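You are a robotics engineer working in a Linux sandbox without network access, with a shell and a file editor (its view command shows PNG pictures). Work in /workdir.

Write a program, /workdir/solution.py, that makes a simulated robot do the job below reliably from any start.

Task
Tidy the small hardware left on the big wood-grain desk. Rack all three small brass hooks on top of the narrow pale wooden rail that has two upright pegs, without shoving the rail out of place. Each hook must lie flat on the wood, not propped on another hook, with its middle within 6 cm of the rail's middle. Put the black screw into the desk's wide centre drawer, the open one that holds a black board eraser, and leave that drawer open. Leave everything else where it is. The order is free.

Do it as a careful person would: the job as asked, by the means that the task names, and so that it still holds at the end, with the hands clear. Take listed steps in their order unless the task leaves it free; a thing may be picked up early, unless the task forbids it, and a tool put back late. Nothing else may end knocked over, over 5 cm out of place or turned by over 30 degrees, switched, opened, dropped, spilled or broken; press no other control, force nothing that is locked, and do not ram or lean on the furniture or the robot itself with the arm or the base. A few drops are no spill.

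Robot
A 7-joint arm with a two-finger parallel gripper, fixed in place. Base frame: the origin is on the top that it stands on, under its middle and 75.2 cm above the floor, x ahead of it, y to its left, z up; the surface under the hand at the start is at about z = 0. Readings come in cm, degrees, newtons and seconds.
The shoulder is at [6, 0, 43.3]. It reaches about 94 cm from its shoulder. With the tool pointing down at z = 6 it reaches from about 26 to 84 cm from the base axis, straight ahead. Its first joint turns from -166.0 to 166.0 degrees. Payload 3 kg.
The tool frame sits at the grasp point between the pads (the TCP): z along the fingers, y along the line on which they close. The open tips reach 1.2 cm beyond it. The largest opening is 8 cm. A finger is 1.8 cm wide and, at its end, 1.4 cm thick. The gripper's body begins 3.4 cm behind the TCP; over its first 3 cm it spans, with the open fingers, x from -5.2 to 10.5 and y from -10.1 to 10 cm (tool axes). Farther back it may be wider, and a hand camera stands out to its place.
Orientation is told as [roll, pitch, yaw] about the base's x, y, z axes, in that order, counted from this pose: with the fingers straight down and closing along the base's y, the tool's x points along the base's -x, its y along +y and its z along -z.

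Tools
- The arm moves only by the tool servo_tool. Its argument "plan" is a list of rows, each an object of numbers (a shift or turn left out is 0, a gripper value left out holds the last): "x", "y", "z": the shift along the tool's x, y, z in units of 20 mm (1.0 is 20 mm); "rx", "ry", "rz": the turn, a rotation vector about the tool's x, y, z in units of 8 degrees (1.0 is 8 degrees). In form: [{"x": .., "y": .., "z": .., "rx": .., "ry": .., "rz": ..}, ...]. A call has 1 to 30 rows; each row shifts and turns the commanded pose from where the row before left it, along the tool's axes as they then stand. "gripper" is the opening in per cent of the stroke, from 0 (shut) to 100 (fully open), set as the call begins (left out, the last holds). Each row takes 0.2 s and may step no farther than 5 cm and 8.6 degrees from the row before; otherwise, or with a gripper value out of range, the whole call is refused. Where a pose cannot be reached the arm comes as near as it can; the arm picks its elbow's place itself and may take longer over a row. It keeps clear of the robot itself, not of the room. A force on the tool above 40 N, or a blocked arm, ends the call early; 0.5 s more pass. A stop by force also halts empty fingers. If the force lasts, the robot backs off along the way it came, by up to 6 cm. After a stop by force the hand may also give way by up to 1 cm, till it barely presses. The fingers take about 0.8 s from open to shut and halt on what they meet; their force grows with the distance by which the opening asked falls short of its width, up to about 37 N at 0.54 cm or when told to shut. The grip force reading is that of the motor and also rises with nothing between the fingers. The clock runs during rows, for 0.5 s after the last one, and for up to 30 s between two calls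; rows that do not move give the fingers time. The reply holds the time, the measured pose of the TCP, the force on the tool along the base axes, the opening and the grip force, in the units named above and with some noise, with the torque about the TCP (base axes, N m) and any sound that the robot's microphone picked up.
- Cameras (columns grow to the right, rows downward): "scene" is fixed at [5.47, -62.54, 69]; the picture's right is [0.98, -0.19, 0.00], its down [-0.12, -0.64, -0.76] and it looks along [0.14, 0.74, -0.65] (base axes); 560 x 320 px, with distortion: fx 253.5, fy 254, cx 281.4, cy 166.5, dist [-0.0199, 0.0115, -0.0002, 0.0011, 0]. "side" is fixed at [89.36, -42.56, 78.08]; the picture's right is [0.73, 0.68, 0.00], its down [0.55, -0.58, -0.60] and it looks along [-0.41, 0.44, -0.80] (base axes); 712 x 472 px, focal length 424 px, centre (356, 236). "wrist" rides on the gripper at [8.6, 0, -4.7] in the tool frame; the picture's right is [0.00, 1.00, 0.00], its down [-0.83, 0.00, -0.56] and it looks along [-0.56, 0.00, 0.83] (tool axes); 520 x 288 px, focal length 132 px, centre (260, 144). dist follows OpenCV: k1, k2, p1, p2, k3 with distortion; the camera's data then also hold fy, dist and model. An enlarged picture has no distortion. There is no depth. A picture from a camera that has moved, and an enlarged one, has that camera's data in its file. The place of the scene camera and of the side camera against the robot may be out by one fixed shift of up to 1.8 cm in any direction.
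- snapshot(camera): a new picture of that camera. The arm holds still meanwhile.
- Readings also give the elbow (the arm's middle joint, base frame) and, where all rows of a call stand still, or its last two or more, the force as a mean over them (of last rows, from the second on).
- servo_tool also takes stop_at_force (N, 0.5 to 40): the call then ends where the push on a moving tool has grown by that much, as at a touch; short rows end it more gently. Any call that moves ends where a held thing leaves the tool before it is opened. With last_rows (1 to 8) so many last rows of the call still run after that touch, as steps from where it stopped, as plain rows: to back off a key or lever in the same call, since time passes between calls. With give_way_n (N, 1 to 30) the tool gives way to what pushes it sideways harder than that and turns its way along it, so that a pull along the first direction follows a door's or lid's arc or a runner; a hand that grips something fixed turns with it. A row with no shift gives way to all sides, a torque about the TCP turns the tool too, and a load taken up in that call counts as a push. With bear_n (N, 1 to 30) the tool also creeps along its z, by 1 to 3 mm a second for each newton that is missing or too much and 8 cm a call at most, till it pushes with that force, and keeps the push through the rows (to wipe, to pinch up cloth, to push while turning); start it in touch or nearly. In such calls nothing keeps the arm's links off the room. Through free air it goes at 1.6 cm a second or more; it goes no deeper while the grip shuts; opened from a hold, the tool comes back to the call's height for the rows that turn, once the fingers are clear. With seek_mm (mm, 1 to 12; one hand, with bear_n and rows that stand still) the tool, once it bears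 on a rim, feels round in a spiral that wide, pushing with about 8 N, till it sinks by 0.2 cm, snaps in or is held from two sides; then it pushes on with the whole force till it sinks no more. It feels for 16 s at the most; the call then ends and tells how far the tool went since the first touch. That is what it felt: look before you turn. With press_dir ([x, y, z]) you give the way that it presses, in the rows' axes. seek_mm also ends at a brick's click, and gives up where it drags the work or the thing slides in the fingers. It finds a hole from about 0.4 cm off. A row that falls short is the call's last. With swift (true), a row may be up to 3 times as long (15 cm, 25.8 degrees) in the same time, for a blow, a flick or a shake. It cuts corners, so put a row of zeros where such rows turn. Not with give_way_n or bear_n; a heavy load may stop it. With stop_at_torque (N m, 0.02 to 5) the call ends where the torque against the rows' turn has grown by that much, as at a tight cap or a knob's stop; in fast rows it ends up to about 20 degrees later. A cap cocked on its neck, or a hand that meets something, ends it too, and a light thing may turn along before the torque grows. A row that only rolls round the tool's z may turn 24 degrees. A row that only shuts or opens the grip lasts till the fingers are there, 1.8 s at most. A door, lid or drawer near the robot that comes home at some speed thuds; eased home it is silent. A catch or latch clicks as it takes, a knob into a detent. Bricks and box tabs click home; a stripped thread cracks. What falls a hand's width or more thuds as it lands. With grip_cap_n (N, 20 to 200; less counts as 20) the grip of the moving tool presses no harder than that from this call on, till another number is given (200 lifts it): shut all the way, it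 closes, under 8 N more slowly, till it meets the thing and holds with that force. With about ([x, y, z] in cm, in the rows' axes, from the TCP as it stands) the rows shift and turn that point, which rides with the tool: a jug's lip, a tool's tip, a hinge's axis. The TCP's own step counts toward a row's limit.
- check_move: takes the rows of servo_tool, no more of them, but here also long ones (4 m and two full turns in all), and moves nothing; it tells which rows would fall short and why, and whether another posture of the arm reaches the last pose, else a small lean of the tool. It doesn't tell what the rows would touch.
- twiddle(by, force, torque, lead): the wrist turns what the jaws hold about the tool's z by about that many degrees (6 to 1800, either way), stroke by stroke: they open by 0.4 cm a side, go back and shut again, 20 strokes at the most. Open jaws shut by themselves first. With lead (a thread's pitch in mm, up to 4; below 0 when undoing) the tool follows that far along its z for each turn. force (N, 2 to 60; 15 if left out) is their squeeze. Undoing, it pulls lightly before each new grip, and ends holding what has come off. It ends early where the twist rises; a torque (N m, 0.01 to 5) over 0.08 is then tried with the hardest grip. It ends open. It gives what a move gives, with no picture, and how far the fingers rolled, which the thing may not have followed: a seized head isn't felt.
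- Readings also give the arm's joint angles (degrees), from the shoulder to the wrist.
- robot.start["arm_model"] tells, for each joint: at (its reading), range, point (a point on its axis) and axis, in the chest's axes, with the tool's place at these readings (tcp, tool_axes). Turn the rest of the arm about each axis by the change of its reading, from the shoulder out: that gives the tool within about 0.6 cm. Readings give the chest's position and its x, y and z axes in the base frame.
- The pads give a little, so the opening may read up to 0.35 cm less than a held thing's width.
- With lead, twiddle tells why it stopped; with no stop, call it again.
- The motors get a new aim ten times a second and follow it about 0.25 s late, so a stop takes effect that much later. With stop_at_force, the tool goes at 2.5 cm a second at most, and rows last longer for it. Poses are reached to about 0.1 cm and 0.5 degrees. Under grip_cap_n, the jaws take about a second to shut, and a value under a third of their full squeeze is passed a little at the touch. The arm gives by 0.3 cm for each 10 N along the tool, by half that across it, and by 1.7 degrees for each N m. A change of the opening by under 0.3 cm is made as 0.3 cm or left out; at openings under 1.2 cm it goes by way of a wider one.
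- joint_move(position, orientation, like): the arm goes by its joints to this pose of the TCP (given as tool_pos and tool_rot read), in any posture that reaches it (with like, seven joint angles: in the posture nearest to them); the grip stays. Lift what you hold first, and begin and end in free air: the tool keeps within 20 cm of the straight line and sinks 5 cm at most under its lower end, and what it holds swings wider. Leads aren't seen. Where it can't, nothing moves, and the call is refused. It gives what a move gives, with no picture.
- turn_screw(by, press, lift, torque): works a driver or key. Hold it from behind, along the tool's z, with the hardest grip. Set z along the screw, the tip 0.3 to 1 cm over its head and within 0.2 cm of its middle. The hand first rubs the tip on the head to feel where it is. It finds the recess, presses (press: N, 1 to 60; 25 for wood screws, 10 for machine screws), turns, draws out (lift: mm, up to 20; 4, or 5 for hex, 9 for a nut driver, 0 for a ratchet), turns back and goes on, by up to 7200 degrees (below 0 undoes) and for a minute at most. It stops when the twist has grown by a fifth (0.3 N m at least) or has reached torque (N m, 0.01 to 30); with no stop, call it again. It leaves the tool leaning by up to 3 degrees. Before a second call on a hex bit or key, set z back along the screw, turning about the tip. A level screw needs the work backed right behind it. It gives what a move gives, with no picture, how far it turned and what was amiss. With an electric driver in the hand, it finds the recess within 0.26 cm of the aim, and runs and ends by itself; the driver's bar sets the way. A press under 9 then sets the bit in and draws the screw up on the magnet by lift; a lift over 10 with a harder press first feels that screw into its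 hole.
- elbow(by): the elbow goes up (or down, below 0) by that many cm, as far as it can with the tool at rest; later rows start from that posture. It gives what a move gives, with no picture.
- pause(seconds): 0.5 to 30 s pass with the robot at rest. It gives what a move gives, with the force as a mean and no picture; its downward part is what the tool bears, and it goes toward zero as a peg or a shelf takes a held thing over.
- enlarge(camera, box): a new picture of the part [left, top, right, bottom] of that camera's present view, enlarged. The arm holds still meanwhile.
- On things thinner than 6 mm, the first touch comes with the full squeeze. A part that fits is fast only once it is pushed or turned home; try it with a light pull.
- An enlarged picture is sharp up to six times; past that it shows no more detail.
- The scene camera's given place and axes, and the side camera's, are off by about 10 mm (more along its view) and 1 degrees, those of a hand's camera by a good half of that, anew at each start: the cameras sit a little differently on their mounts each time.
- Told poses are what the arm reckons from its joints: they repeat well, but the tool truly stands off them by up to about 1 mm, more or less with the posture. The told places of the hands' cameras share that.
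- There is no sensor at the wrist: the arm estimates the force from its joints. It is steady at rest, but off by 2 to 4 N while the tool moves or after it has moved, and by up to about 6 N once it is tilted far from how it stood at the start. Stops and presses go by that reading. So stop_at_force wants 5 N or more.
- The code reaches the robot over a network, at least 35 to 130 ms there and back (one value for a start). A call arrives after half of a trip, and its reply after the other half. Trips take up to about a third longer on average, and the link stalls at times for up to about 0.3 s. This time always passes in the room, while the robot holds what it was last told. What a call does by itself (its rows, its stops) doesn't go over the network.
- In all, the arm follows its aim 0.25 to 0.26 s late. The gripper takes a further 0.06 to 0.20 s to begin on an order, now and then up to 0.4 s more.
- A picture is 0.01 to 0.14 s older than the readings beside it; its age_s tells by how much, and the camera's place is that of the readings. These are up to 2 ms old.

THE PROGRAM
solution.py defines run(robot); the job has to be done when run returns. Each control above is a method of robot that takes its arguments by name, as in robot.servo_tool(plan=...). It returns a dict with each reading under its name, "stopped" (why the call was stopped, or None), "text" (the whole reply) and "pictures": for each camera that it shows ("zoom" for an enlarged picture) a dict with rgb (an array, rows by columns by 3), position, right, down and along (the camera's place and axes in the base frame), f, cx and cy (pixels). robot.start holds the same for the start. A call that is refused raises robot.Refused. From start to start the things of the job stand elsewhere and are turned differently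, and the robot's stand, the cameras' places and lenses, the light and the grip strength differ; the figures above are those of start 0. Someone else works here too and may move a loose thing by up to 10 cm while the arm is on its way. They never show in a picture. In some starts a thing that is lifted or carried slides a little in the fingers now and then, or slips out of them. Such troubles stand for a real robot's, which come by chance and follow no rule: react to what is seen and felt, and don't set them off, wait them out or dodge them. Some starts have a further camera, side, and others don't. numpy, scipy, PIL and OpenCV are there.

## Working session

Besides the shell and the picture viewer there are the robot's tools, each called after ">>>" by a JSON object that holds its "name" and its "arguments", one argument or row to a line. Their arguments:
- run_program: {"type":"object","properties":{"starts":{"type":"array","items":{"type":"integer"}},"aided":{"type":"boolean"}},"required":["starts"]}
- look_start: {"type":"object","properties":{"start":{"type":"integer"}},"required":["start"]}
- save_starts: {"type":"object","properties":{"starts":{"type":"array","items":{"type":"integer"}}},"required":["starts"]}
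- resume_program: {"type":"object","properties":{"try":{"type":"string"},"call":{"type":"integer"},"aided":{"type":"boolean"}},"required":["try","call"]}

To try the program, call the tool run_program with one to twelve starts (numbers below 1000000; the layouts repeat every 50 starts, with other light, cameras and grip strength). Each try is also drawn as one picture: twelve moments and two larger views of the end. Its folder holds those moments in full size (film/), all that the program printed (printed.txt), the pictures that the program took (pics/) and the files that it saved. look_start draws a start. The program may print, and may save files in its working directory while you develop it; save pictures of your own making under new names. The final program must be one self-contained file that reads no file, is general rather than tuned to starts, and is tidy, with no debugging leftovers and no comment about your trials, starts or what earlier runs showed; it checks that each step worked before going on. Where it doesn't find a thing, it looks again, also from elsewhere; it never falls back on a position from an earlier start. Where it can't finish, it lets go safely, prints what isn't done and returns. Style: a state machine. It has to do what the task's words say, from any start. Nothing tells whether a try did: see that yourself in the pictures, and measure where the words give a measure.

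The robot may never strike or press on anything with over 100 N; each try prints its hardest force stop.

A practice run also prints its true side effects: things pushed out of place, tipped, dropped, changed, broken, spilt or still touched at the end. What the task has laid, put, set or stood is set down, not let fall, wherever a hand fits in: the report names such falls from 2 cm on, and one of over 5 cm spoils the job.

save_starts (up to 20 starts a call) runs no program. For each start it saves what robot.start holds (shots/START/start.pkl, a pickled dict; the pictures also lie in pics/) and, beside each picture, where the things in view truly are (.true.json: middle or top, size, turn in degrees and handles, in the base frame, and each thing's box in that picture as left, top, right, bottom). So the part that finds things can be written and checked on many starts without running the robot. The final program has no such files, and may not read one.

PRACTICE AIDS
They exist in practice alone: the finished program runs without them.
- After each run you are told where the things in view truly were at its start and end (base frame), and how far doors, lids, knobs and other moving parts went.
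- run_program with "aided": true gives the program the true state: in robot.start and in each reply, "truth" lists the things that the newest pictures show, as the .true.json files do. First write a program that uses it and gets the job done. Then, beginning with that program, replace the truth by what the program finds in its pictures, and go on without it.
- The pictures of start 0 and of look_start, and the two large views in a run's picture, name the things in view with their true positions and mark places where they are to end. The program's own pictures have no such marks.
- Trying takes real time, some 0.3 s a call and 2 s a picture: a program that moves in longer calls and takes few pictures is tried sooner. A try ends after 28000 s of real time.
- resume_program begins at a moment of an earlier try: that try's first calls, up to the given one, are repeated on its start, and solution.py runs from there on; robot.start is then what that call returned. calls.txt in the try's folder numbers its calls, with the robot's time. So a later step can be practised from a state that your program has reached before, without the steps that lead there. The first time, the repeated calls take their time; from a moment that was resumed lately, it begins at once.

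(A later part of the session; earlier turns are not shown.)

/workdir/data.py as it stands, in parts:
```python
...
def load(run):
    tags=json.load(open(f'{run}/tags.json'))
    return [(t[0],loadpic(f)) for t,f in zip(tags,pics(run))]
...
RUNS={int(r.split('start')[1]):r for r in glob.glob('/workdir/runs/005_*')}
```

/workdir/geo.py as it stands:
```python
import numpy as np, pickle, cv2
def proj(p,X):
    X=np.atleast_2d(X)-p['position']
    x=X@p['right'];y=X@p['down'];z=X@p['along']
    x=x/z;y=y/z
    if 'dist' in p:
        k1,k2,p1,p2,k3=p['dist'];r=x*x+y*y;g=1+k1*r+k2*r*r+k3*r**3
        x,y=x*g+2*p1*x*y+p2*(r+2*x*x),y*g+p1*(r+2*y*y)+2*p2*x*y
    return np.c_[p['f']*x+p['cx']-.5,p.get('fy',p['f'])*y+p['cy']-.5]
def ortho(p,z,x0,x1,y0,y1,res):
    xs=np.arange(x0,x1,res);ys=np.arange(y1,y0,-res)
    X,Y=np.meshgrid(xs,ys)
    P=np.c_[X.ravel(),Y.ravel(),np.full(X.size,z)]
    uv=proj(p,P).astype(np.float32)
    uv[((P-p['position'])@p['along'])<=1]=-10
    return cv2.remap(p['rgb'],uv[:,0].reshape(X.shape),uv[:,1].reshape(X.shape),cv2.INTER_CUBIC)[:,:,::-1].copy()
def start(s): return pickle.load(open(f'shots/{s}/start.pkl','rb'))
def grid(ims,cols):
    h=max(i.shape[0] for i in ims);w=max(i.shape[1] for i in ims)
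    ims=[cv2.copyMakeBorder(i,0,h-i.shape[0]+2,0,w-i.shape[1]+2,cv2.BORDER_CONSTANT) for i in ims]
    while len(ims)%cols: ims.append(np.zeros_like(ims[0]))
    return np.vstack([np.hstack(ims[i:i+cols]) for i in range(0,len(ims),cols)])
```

```bash
cd /workdir; ls; ls dev runs; cat dev/a_head.py dev/b_geom.py dev/c_cam.py dev/d_vis.py
```

```text
data.py
deskmap.py
dev
geo.py
lib.py
mont.py
mounts.pkl
pics
reach.py
runs
shots
solution.py
start0
summ.py
t_cal.py
view
dev:
a_head.py
b_geom.py
c_cam.py
d_vis.py
p2.py
probe3.py
probe_lib.py

runs:
003_start0
004_start1
005_start0
005_start1
005_start10
005_start12
005_start14
005_start17
005_start2
005_start3
005_start30
005_start33
005_start5
005_start7
"""Rack three brass hooks on the peg rail and put the black screw into the open drawer.

Lengths are in cm and angles in degrees, in the base frame; the desk top is z = 0.
A tool pose is the vector [x, y, z, yaw, lean_x, lean_y]: the hand camera looks toward yaw,
and the fingers lean from straight down toward (lean_x, lean_y).
"""
import itertools
from dataclasses import dataclass

import cv2
import numpy as np
from scipy import ndimage, optimize
from scipy.spatial.transform import Rotation

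# ---------------------------------------------------------------------------- geometry

TOOL_DOWN = np.diag([-1.0, 1.0, -1.0])
SHOULDER = np.array([6.0, 0.0, 43.3])


def unit(angle):
    """The horizontal unit vector(s) at this angle."""
    a = np.radians(angle)
    return np.stack([np.cos(a), np.sin(a)], axis=-1)


def angle_of(v):
    v = np.asarray(v)
    return np.degrees(np.arctan2(v[..., 1], v[..., 0]))


def wrap(angle, low=-180.0, period=360.0):
    return (angle - low) % period + low


def turned(points, angle):
    """Plane points turned about the origin."""
    c, s = unit(angle)
    return np.asarray(points, float) @ np.array([[c, s], [-s, c]])


def at_height(points, z):
    points = np.asarray(points, float)
    return np.concatenate([points, np.broadcast_to(z, points.shape[:-1])[..., None]], axis=-1)


def radius(p):
    """Distance from the arm's first axis."""
    return np.linalg.norm(np.asarray(p)[..., :2] - SHOULDER[:2], axis=-1)


def azimuth(p):
    return angle_of(np.asarray(p)[..., :2] - SHOULDER[:2])


def within_radii(p, low, high):
    return SHOULDER[:2] + unit(azimuth(p)) * np.clip(radius(p), low, high)


def spin_of(pose):
    """The tool's yaw against the arm's direction, which the last joint has to supply."""
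    return wrap(pose[..., 3] - azimuth(pose), -135.0)


def make_pose(xy, z, yaw, pitch=0.0):
    """A pose whose fingers lean by pitch toward yaw, so that they close along a level line."""
    return np.array([xy[0], xy[1], z, yaw, *(pitch * unit(yaw))])


def axes_of(pose):
    """The tool's axes, as matrix columns, for one pose or many."""
    pose = np.asarray(pose, float)
    zero = np.zeros(pose.shape[:-1])
    lean = Rotation.from_rotvec(np.stack([pose[..., 5], -pose[..., 4], zero], -1), degrees=True)
    yaw = Rotation.from_rotvec(np.stack([zero, zero, pose[..., 3]], -1), degrees=True)
    return (lean * yaw).as_matrix() @ TOOL_DOWN


def pose_from(position, axes):
    fingers = axes[:, 2]
    lean = unit(angle_of(fingers)) * np.degrees(np.arccos(np.clip(-fingers[2], -1, 1)))
    upright = Rotation.from_rotvec([-lean[1], lean[0], 0], degrees=True).as_matrix() @ axes
    return np.array([*position, angle_of(-upright[:, 0]), *lean])


# ---------------------------------------------------------------------------- the hand and its camera

LENS = np.array([8.6, 0.0, -4.7])
LENS_AXES = np.array([[0.0, -0.829, -0.559], [1.0, 0.0, 0.0], [0.0, -0.559, 0.829]])
TIP = 1.25          # how far the fingertips reach beyond the tool's point
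PAD_HALF = 0.9      # half a finger's width
FULL_OPENING = 8.0
HAND_BOXES = [      # (low corner, high corner) in tool axes
    ((-3.2, -10.3, -10.2), (3.2, 10.3, -3.4)),      # body
    ((-5.3, -2.0, -8.5), (0.0, 2.0, -3.4)),         # block behind the fingers
    ((0.0, -2.2, -9.5), (11.2, 2.2, -3.6)),         # camera on its stalk
    ((-5.0, -10.0, -20.0), (5.0, 5.0, -10.2)),      # wrist
]


def finger_boxes(opening):
    gap = opening / 2
    boxes = []
    for half, thick, low, high in ((PAD_HALF, 1.45, -0.7, TIP), (1.1, 2.7, -3.4, -0.7)):
        boxes.append(((-half, gap, low), (half, gap + thick, high)))
        boxes.append(((-half, -gap - thick, low), (half, -gap, high)))
    return boxes


def corners(box):
    return np.array(list(itertools.product(*zip(*box))))


def lens_pose(xy, z, yaw, pitch):
    """The tool pose that puts the camera at this place."""
    pose = make_pose(xy, z, yaw, pitch)
    pose[:3] -= axes_of(pose) @ LENS
    return pose


class Mount:
    """How the camera truly sits against its told place: a shift and a turn in its own axes."""

    def __init__(self):
        self.error = np.zeros(6)

    def correct(self, position, axes, error=None):
        error = self.error if error is None else error
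        return position + axes @ error[:3], axes @ Rotation.from_rotvec(error[3:], degrees=True).as_matrix()


class Grid:
    """A level raster of places: rows run along its own x, columns along its own y."""

    def __init__(self, centre, half, cell, angle=0.0):
        self.centre, self.cell, self.angle = np.asarray(centre[:2], float), cell, angle
        self.middle = np.round(np.broadcast_to(half, 2) / cell).astype(int)
        self.shape = tuple(2 * self.middle + 1)

    def place(self, index):
        return self.centre + turned((np.asarray(index) - self.middle) * self.cell, self.angle)

    def index(self, xy):
        return turned(np.asarray(xy)[..., :2] - self.centre, -self.angle) / self.cell + self.middle

    def places(self):
        return self.place(np.moveaxis(np.indices(self.shape), 0, -1))


class View:
    """One picture of the hand camera, with the geometry to measure in it."""

    def __init__(self, picture, mount, opening):
        self.rgb = np.ascontiguousarray(picture["rgb"])
        self.f = picture["f"]
        self.centre = np.array([picture["cx"], picture["cy"]]) - 0.5
        self.told = (np.array(picture["position"], float),
                     np.column_stack([picture[k] for k in ("right", "down", "along")]))
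        self.mount, self.opening = mount, opening
        self.tool_axes = self.told[1] @ LENS_AXES.T
        self.tool_position = self.told[0] - self.tool_axes @ LENS

    @property
    def position(self):
        return self.mount.correct(*self.told)[0]

    def pixels(self, points):
        position, axes = self.mount.correct(*self.told)
        local = (points - position) @ axes
        return self.centre + self.f * local[..., :2] / np.maximum(local[..., 2:], 1e-2)

    def on_plane(self, pixels, z, error=None):
        position, axes = self.mount.correct(*self.told, error)
        rays = at_height((pixels - self.centre) / self.f, 1.0) @ axes.T
        return (position + rays * ((z - position[2]) / rays[..., 2:]))[..., :2]

    def unblocked(self, margin):
        """The pixels that the hand, grown by a margin, leaves free."""
        mask = np.full(self.rgb.shape[:2], 255, np.uint8)
        for low, high in finger_boxes(self.opening) + HAND_BOXES[:1]:
            box = corners((np.array(low) - margin, np.array(high) + margin))
            outline = self.pixels(self.tool_position + box @ self.tool_axes.T)
            cv2.fillConvexPoly(mask, cv2.convexHull(np.clip(outline, -2e4, 2e4).astype(np.int32)), 0)
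        return mask

    def sample(self, points, margin=0.5):
        """The colours seen at a 2-D array of points, and which of the points are in sight."""
        where = np.clip(self.pixels(points), -99, 9999).astype(np.float32)
        colour = cv2.remap(self.rgb, where, None, cv2.INTER_LINEAR, borderMode=cv2.BORDER_REPLICATE)
        seen = cv2.remap(self.unblocked(margin), where, None, cv2.INTER_LINEAR) == 255
        return colour.astype(np.float32), seen

    def from_above(self, grid, z, slant=62.0):
        """The level plane at z as if seen from straight above."""
        places, position = grid.places(), self.position
        colour, seen = self.sample(at_height(places, z))
        near = np.linalg.norm(places - position[:2], axis=-1) < (position[2] - z) * np.tan(np.radians(slant))
        return colour, seen & near

    def footprint(self, z, slant=62.0):
        """The middle and the half size of the part of the plane at z that the picture shows."""
        height, width = self.rgb.shape[:2]
        border = np.array(list(itertools.product(np.linspace(0, width, 9), np.linspace(0, height, 9))))
        position, axes = self.mount.correct(*self.told)
        rays = at_height((border - self.centre) / self.f, 1.0) @ axes.T
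        drop = np.maximum(-rays[:, 2:], np.linalg.norm(rays[:, :2], axis=1, keepdims=True) / np.tan(np.radians(slant)))
        places = position[:2] + rays[:, :2] / drop * (position[2] - z)
        return (places.max(0) + places.min(0)) / 2, (places.max(0) - places.min(0)) / 2


def blur(image, sigma):
    return cv2.GaussianBlur(image, (0, 0), sigma)


def brightness(colour):
    return np.log(colour.mean(axis=-1) + 6.0)


def grain_ties(views, slack):
    """Marks of the desk's grain that two views share: (view, view, pixels in one, pixels in the other)."""
    grid = Grid((35.0, 0.0), (75.0, 100.0), 0.3)
    patch, search = 10, int(slack / grid.cell) + 1
    edge = patch + search
    maps = []
    for view in views:
        colour, seen = view.from_above(grid, 0.0, slant=55.0)
        light = brightness(colour)
        desk_like = (yellowness(blur(colour, 1.5)) < 0.55) & (blur(light, 4.0) > 4.0)
        usable = cv2.erode((seen & desk_like).astype(np.uint8), np.ones((2 * patch + 1,) * 2, np.uint8))
        usable[:edge], usable[-edge:], usable[:, :edge], usable[:, -edge:] = 0, 0, 0, 0
        maps.append((blur(light, 0.9) - blur(light, 4.0), usable))
    ties = []
    for i, j in itertools.combinations(range(len(views)), 2):
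        (first, first_usable), (second, second_usable) = maps[i], maps[j]
        shared = first_usable & second_usable
        marks = cv2.goodFeaturesToTrack(first, 40, 0.1, 12, mask=shared, blockSize=9) if shared.any() else None
        pairs = []
        for c, r in [] if marks is None else marks[:, 0].astype(int):
            score = cv2.matchTemplate(second[r - edge:r + edge + 1, c - edge:c + edge + 1],
                                      first[r - patch:r + patch + 1, c - patch:c + patch + 1], cv2.TM_CCOEFF_NORMED)
            a, b = np.unravel_index(score.argmax(), score.shape)
            if score[a, b] < 0.75 or min(a, b) == 0 or max(a, b) == 2 * search:
                continue
            near = score[a - 1:a + 2, b - 1:b + 2].astype(float)
            slope = np.array([near[2, 1] - near[0, 1], near[1, 2] - near[1, 0]]) / 2
            cross = (near[2, 2] + near[0, 0] - near[0, 2] - near[2, 0]) / 4
            curve = np.array([[near[2, 1] + near[0, 1] - 2 * near[1, 1], cross],
                              [cross, near[1, 2] + near[1, 0] - 2 * near[1, 1]]])
            if np.linalg.eigvalsh(curve)[1] < -0.01:
                pairs.append([(r, c), np.array([r + a, c + b]) - search - np.linalg.solve(curve, slope)])
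        if pairs:
            places = at_height(grid.place(np.array(pairs)), 0.0)
            ties.append((views[i], views[j], views[i].pixels(places[:, 0]), views[j].pixels(places[:, 1])))
    return ties


def calibrate(mount, views):
    """Set the mount so that all views agree on where the desk's grain lies; returns how many ties do."""
    agreeing = 0
    for slack, scales in ((4.0, (1.0, 0.3)), (1.2, (0.1,))):
        ties = grain_ties(views, slack)
        if not ties:
            break

        def misfit(error):
            gaps = [a.on_plane(pa, 0.0, error) - b.on_plane(pb, 0.0, error) for a, b, pa, pb in ties]
            return np.concatenate([np.concatenate(gaps).ravel(), 0.05 * error])

        for scale in scales:
            fit = optimize.least_squares(misfit, mount.error, loss="cauchy", f_scale=scale)
            mount.error = fit.x
        agreeing = int((np.linalg.norm(fit.fun[:-6].reshape(-1, 2), axis=1) < 0.25).sum())
    return agreeing


def yellowness(colour):
    return np.log((colour[..., 0] + colour[..., 1] + 16.0) / (2 * colour[..., 2] + 16.0))
```

```bash
cd /workdir; cat dev/probe3.py; cat lib.py data.py t_cal.py; cat shots/0/all.json | head -c 3000
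```

```text
import time
class Arm:
    def __init__(self, robot):
        self.robot = robot; self.reading = robot.start
    @property
    def pose(self):
        axes = Rotation.from_euler("xyz", self.reading["tool_rot"], degrees=True).as_matrix()
        return pose_from(self.reading["tool_pos"], axes @ TOOL_DOWN)
    @staticmethod
    def leg(start, end, step):
        s0,s1=spin_of(start),spin_of(end)
        inner=min(32.0,radius(start),radius(end))
        n=int(max(np.linalg.norm(end[:3]-start[:3])/step,abs(s1-s0)/8))+1
        while True:
            t=np.linspace(0,1,n+1)[:,None]
            poses=start+(end-start)*t
            poses[:,:2]=SHOULDER[:2]+unit(azimuth(poses))*np.maximum(radius(poses),inner)[:,None]
            poses[:,3]=azimuth(poses)+s0+(s1-s0)*t[:,0]
            ax=Rotation.from_matrix(axes_of(poses))
            if np.linalg.norm(np.diff(poses[:,:3],axis=0),axis=1).max()<=step and np.degrees((ax[:-1].inv()*ax[1:]).magnitude()).max()<=8.4: return poses[1:]
            n+=1+n//20
    def rows(self,*stops,step=4.8):
        poses=[self.pose]
        for s in stops: poses+=list(self.leg(poses[-1],s,step))
        poses=np.array(poses);ax=axes_of(poses)
        sh=np.einsum('nji,nj->ni',ax[:-1],np.diff(poses[:,:3],axis=0))/2
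        tu=Rotation.from_matrix(ax[:-1].transpose(0,2,1)@ax[1:]).as_rotvec(degrees=True)/8
        return [dict(zip(("x","y","z","rx","ry","rz"),map(float,r))) for r in np.hstack([sh,tu])]
    def go(self,*stops,**kw):
        rows=self.rows(*stops)+[{}];t=time.time();c=self.reading['clock']
        for i in range(0,len(rows),30):
            self.reading=self.robot.servo_tool(plan=rows[i:i+30],**kw)
            if self.reading['stopped']: print('STOP',self.reading['stopped']);break
        e=self.pose-stops[-1];e[3]=wrap(e[3])
        print('go',np.round(stops[-1],1),'err',np.round(e,1),'q',np.round(self.reading['joint angles']),'sim %.1f real %.1f'%(self.reading['clock']-c,time.time()-t))
LENS=np.array([8.6,0,-4.7])
CAM=np.array([[0,1,0],[-.83,0,-.56],[-.56,0,.83]]).T
def lens_pose(xy,z,yaw,pitch):
    p=make_pose(xy,z,yaw,pitch); p[:3]-=axes_of(p)@LENS; return p
def run(robot):
    import json
    arm=Arm(robot);tags=[]
    tr=robot.start['truth']
    def snap(tag):
        t=time.time();r=robot.snapshot(camera='wrist');tags.append((tag,arm.reading['tool_pos'],arm.reading['tool_rot'],r['truth']));print(tag,'%.1f'%(time.time()-t))
    def zoom(tag,pts):
        p=arm.pose;ax=axes_of(p);c=(pts-p[:3]-ax@LENS)@ax@CAM
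        uv=c[:,:2]/c[:,2:]*132.2+[260,144]
        lo=np.clip(uv.min(0)-3,0,[520,288]);hi=np.clip(uv.max(0)+3,0,[520,288])
        t=time.time();r=robot.enlarge(camera='wrist',box=[float(v) for v in [*lo,*hi]]);tags.append((tag,arm.reading['tool_pos'],arm.reading['tool_rot'],r['truth']));print(tag,np.round(lo),np.round(hi),'%.1f'%(time.time()-t))
    p=arm.pose;xy=within_radii(p,38,50);az=azimuth(p)
    for s in (-90,0,90,180):
        arm.go(make_pose(xy,50,az+s));snap('over')
    d=[t for t in tr if 'top' in t][0];o=np.array(d['top'][:2]);out=d['yaw']-90
    g=np.stack(np.meshgrid(np.arange(-80,-4.9,3),np.arange(-83,83.1,3)),-1).reshape(-1,2)
    g=turned(g,out)+o;r=radius(g);a=azimuth(g)
    for lo,hi,n in((12,52,3),(52,92,5)):
        edges=np.linspace(-115,115,n+1)
        for k in (range(n) if n==3 else range(n-1,-1,-1)):
            m=(r>=lo)&(r<=hi)&(a>=edges[k])&(a<edges[k+1])
            if m.sum()<6: continue
            c=within_radii(g[m].mean(0),32,62)
            arm.go(lens_pose(c,52,azimuth(c),-15));zoom('tile',at_height(g[m],0))
    def comfy(c,yaw):
        return min((yaw,yaw+180),key=lambda y:abs(wrap(y-azimuth(c)-45)))
    c=o+4*unit(out);c=within_radii(c,32,66)
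    arm.go(lens_pose(c,35,comfy(c,out),-15));snap('drawer')
    rail=[t for t in tr if t['name']=='dowel rail'][0];c=within_radii(rail['centre'],30,66)
    for s in (0,180):
        arm.go(lens_pose(c,27,comfy(c,rail['yaw']+90) if s==0 else azimuth(c)+spin_of(arm.pose)+(130 if spin_of(arm.pose)<45 else -130),-10));snap('rail')
    for t in tr:
        if t['name'] in('cup hook','cabinet screw'):
            c=np.array(t['centre'][:2]);c2=within_radii(c,30,74)
            p=make_pose(c2,12,comfy(c2,t['yaw']));arm.go(p)
            zoom(t['name'],at_height(c+turned([[6,8],[6,-8],[-6,8],[-6,-8]],p[3]),0))
    json.dump(tags,open('tags.json','w'))
import glob
exec(''.join(open(f).read() for f in sorted(glob.glob('/workdir/dev/[a-d]_*.py'))))
from data import *
from geo import grid as montage
np.set_printoptions(precision=2,suppress=True,linewidth=200)
import json,glob,cv2,numpy as np,os
def loadpic(path):
    p=json.load(open(path[:-4]+'.json'))
    for k in('position','right','down','along'): p[k]=np.array(p[k])
    p['rgb']=cv2.imread(path)[:,:,::-1].copy(); return p
def pics(run):
    return [f for f in sorted(glob.glob(f'{run}/pics/*.png')) if not os.path.basename(f).startswith('000_')]
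def load(run):
    tags=json.load(open(f'{run}/tags.json'))
    return [(t[0],loadpic(f)) for t,f in zip(tags,pics(run))]
def truth(s):
    return json.load(open(f'/workdir/shots/{s%50}/all.json'))
RUNS={int(r.split('start')[1]):r for r in glob.glob('/workdir/runs/005_*')}
from lib import *
import time,pickle
out={}
for s in sorted(RUNS):
    d=load(RUNS[s]); res=[]
    for kinds in (('over',),('over','drawer','rail'),('over','drawer','rail','tile')):
        m=Mount(); vs=[View(p,m,8.0) for k,p in d if k in kinds]
        t=time.time(); n=calibrate(m,vs); res.append(f'{m.error} n={n} {time.time()-t:.1f}s')
    print(s,' | '.join(res)); out[s]=m.error
pickle.dump(out,open('mounts.pkl','wb'))
[{"name": "cup hook", "centre": [41.3, 1.8, 0.2], "size": [4.1, 2.3, 0.6], "yaw": 161.0, "tilt": 0, "foot_top_z": [-0.1, 0.5], "box": [328, 205, 339, 218]}, {"name": "dowel rail", "centre": [55.7, 10.2, 1.5], "size": [26.0, 5.0, 3.0], "yaw": 103.0, "tilt": 0, "foot_top_z": [0.0, 3.0], "box": [367, 176, 437, 268]}, {"name": "cup hook", "centre": [43.5, 9.3, 0.2], "size": [4.1, 2.3, 0.6], "yaw": 141.0, "tilt": 0, "foot_top_z": [-0.1, 0.5], "box": [358, 193, 366, 205]}, {"name": "cup hook", "centre": [50.5, 41.6, 0.2], "size": [4.1, 2.3, 0.6], "yaw": 11.0, "tilt": 0, "foot_top_z": [-0.1, 0.5], "box": [454, 143, 468, 150]}, {"name": "cabinet screw", "centre": [35.1, 12.6, 0.5], "size": [5.0, 1.1, 0.9], "yaw": -72.0, "tilt": 0, "foot_top_z": [0.0, 0.9], "box": [341, 167, 352, 182]}, {"name": "center drawer", "top": [65.0, 0.0, -8.7], "size": [56.0, 26.0], "yaw": 90.0}, {"name": "right rail dowel", "centre": [53.9, 18.0, 3.6], "moves": "slides", "axis": [0.0, 0.0, -1.0], "now": 0.0, "shut_open": [0.0, 1.2]}, {"name": "left rail dowel", "centre": [57.5, 2.4, 3.6], "moves": "slides", "axis":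 [0.0, 0.0, -1.0], "now": 0.0, "shut_open": [0.0, 1.2], "box": [387, 232, 391, 241]}, {"name": "AAA battery", "centre": [38.0, -8.9, 0.5], "size": [4.4, 1.1, 1.0], "yaw": 90.0, "tilt": 0, "foot_top_z": [0.0, 1.0], "box": [283, 222, 299, 236]}, {"name": "center drawer", "centre": [62.7, 0.0, -8.2], "handles": [[84.0, -17.3, -7.0], [84.0, 19.8, -7.0]], "moves": "slides", "axis": [1.0, 0.0, 0.0], "now": 24.0, "shut_open": [0.0, 30.0], "box": [282, 196, 543, 463]}, {"name": "board eraser", "centre": [67.0, -14.0, -7.2], "size": [12.2, 5.2, 3.0], "yaw": 98.0, "tilt": 0, "foot_top_z": [-8.7, -5.7], "box": [345, 311, 395, 370]}]
```

View /workdir/start0/pics/000_side.png

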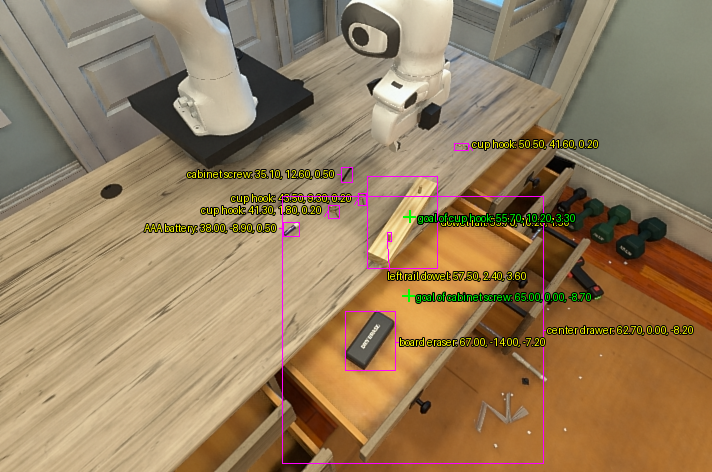

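```bash
cd /workdir; cat geo.py | head -60; python -c "
from lib import *
d=load(RUNS[0])
print([k for k,p in d])
ims=[p['rgb'] for k,p in d]
m=montage(ims,3)
cv2.imwrite('view/m.png',m[:,:,::-1] if m is not None else 0)
print(m.shape)
"; ls runs/005_start0; cat runs/005_start0/printed.txt | head -50
```

```text
import numpy as np, pickle, cv2
def proj(p,X):
    X=np.atleast_2d(X)-p['position']
    x=X@p['right'];y=X@p['down'];z=X@p['along']
    x=x/z;y=y/z
    if 'dist' in p:
        k1,k2,p1,p2,k3=p['dist'];r=x*x+y*y;g=1+k1*r+k2*r*r+k3*r**3
        x,y=x*g+2*p1*x*y+p2*(r+2*x*x),y*g+p1*(r+2*y*y)+2*p2*x*y
    return np.c_[p['f']*x+p['cx']-.5,p.get('fy',p['f'])*y+p['cy']-.5]
def ortho(p,z,x0,x1,y0,y1,res):
    xs=np.arange(x0,x1,res);ys=np.arange(y1,y0,-res)
    X,Y=np.meshgrid(xs,ys)
    P=np.c_[X.ravel(),Y.ravel(),np.full(X.size,z)]
    uv=proj(p,P).astype(np.float32)
    uv[((P-p['position'])@p['along'])<=1]=-10
    return cv2.remap(p['rgb'],uv[:,0].reshape(X.shape),uv[:,1].reshape(X.shape),cv2.INTER_CUBIC)[:,:,::-1].copy()
def start(s): return pickle.load(open(f'shots/{s}/start.pkl','rb'))
def grid(ims,cols):
    h=max(i.shape[0] for i in ims);w=max(i.shape[1] for i in ims)
    ims=[cv2.copyMakeBorder(i,0,h-i.shape[0]+2,0,w-i.shape[1]+2,cv2.BORDER_CONSTANT) for i in ims]
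    while len(ims)%cols: ims.append(np.zeros_like(ims[0]))
    return np.vstack([np.hstack(ims[i:i+cols]) for i in range(0,len(ims),cols)])
['over', 'over', 'over', 'over', 'tile', 'tile', 'tile', 'tile', 'tile', 'tile', 'tile', 'tile', 'drawer', 'rail', 'rail', 'cup hook', 'cup hook', 'cup hook', 'cabinet screw']
(2030, 1566, 3)
calls.txt
film
film.png
pics
printed.txt
solution.py
tags.json
go [ 51.1  14.7  50.  -71.9   0.   -0. ] err [-0.  -0.   0.  -0.3  0.3  0.1] q [ 15. -15.   3. 125.   1.  70.  90.] sim 2.8 real 4.0
over 2.0
go [51.1 14.7 50.  18.1  0.   0. ] err [-0.  -0.  -0.   0.1 -0.2 -0.3] q [ 24. -15.  -5. 125.  -2.  71.   1.] sim 3.2 real 4.6
over 2.1
go [ 51.1  14.7  50.  108.1  -0.    0. ] err [ 0.  -0.   0.   0.1  0.2  0.2] q [ 35. -16. -16. 125.  -4.  70. -86.] sim 3.2 real 4.7
over 0.9
go [ 51.1  14.7  50.  198.1  -0.   -0. ] err [ 0.   0.   0.  -0.1  0.   0.2] q [  45.  -17.  -24.  125.   -7.   71. -174.] sim 3.3 real 4.5
over 1.7
go [ 15.3 -39.5  45.2 -76.7  -3.4  14.6] err [ 0.  -0.1  0.3  0.  -0.2 -0. ] q [-45. -19. -28. 130.  -8.  82.   7.] sim 8.8 real 14.4
tile [178.  16.] [342. 147.] 1.0
go [ 46.7  -0.3  45.2  -0.4 -15.    0.1] err [-0.   0.  -0.1 -0.   0.   0. ] q [ -8. -16.   7. 131.   2.  80.  -2.] sim 3.2 real 4.7
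tile [182.  23.] [338. 146.] 1.6
go [ 15.8  39.3  45.2  76.   -3.6 -14.6] err [-0.   0.  -0.   0.1  0.  -0. ] q [ 29. -23.  42. 131.  13.  82. -12.] sim 3.2 real 4.6
tile [179.  21.] [344. 147.] 1.0
go [  7.7  69.1  45.2  88.6  -0.4 -15. ] err [ 0.1 -0.  -0.1 -0.1  0.2 -0. ] q [ 67.  48.  45.  51. -29. 105.  12.] sim 2.5 real 3.0
tile [190.  53.] [329. 153.] 1.6
go [ 47.5  55.3  45.2  53.1  -9.  -12. ] err [-0.1 -0.  -0.1 -0.1 -0.1 -0.1] q [ 36.  46.  35.  51. -22. 104.   9.] sim 3.4 real 4.6
tile [175.  47.] [316. 172.] 1.0
go [ 65.9  -0.9  45.2  -0.9 -15.    0.2] err [ 0.1  0.   0.  -0.  -0.1  0.1] q [-15.  19.  17.  88.  -5.  88.   3.] sim 3.6 real 5.3
tile [203.  82.] [324. 106.] 1.4
go [ 47.3 -55.4  45.2 -53.3  -9.   12. ] err [ 0.1  0.   0.2  0.  -0.2 -0.4] q [-50.  42.  -6.  51.   3. 102.  -1.] sim 3.2 real 4.4
tile [204.  48.] [350. 171.] 0.9
go [  7.8 -69.1  45.2 -88.5  -0.4  15. ] err [ 0.1 -0.2 -0.1  0.   0.2  0.1] q [-79.  44. -19.  50.  12. 103.  -5.] sim 3.5 real 4.7
tile [191.  56.] [329. 155.] 1.2
go [ 76.1   0.   28.2   0.  -15.   -0. ] err [-0.1  0.2  0.1 -0.   0.   0.1] q [-12.  48.  19.  68. -13.  81.   6.] sim 5.2 real 6.2
drawer 1.6
go [ 63.2  11.9  20.9 373.   -9.7  -2.2] err [-0.  -0.1 -0.   0.   0.1 -0.1] q [-12.  31.  25. 111. -17.  51.  10.] sim 1.8 real 2.4
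rail 0.8
go [ 49.6  14.8  20.9 142.9   8.   -6. ] err [-0.  -0.   0.1  0.3 -0.1 -0.2] q [-30.  14.  45. 145. -46.  25. -87.] sim 4.1 real 5.2
rail 1.3
go [ 41.3   1.8  12.  341.    0.   -0. ] err [-0.   0.1 -0.1 -0.3  0.   0.4] q [-10.  19.   5. 160. -32.   2.  46.] sim 4.8 real 6.0
cup hook [186.  79.] [331. 165.] 0.7
go [ 43.5   9.3  12.  141.   -0.    0. ] err [ 0.  -0.  -0.1  0.3 -0.2 -0.1] q [-34.  27.  35. 150. -64.  17. -81.] sim 4.8 real 6.3
cup hook [188.  79.] [332. 164.] 1.2
go [50.5 41.6 12.  11.   0.   0. ] err [ 0.1  0.   0.1 -0.2 -0.   0.2] q [ 21.  42.  21. 111. -28.  32.  50.] sim 4.9 real 6.6
cup hook [187.  78.] [332. 163.] 0.8
go [ 35.1  12.6  12.  108.   -0.    0. ] err [-0.  -0.   0.1 -0.1  0.3 -0. ] q [-13.  19.  20. 160. -73.   7. -30.] sim 3.8 real 4.5
cabinet screw [189.  79.] [332. 164.] 1.4
```

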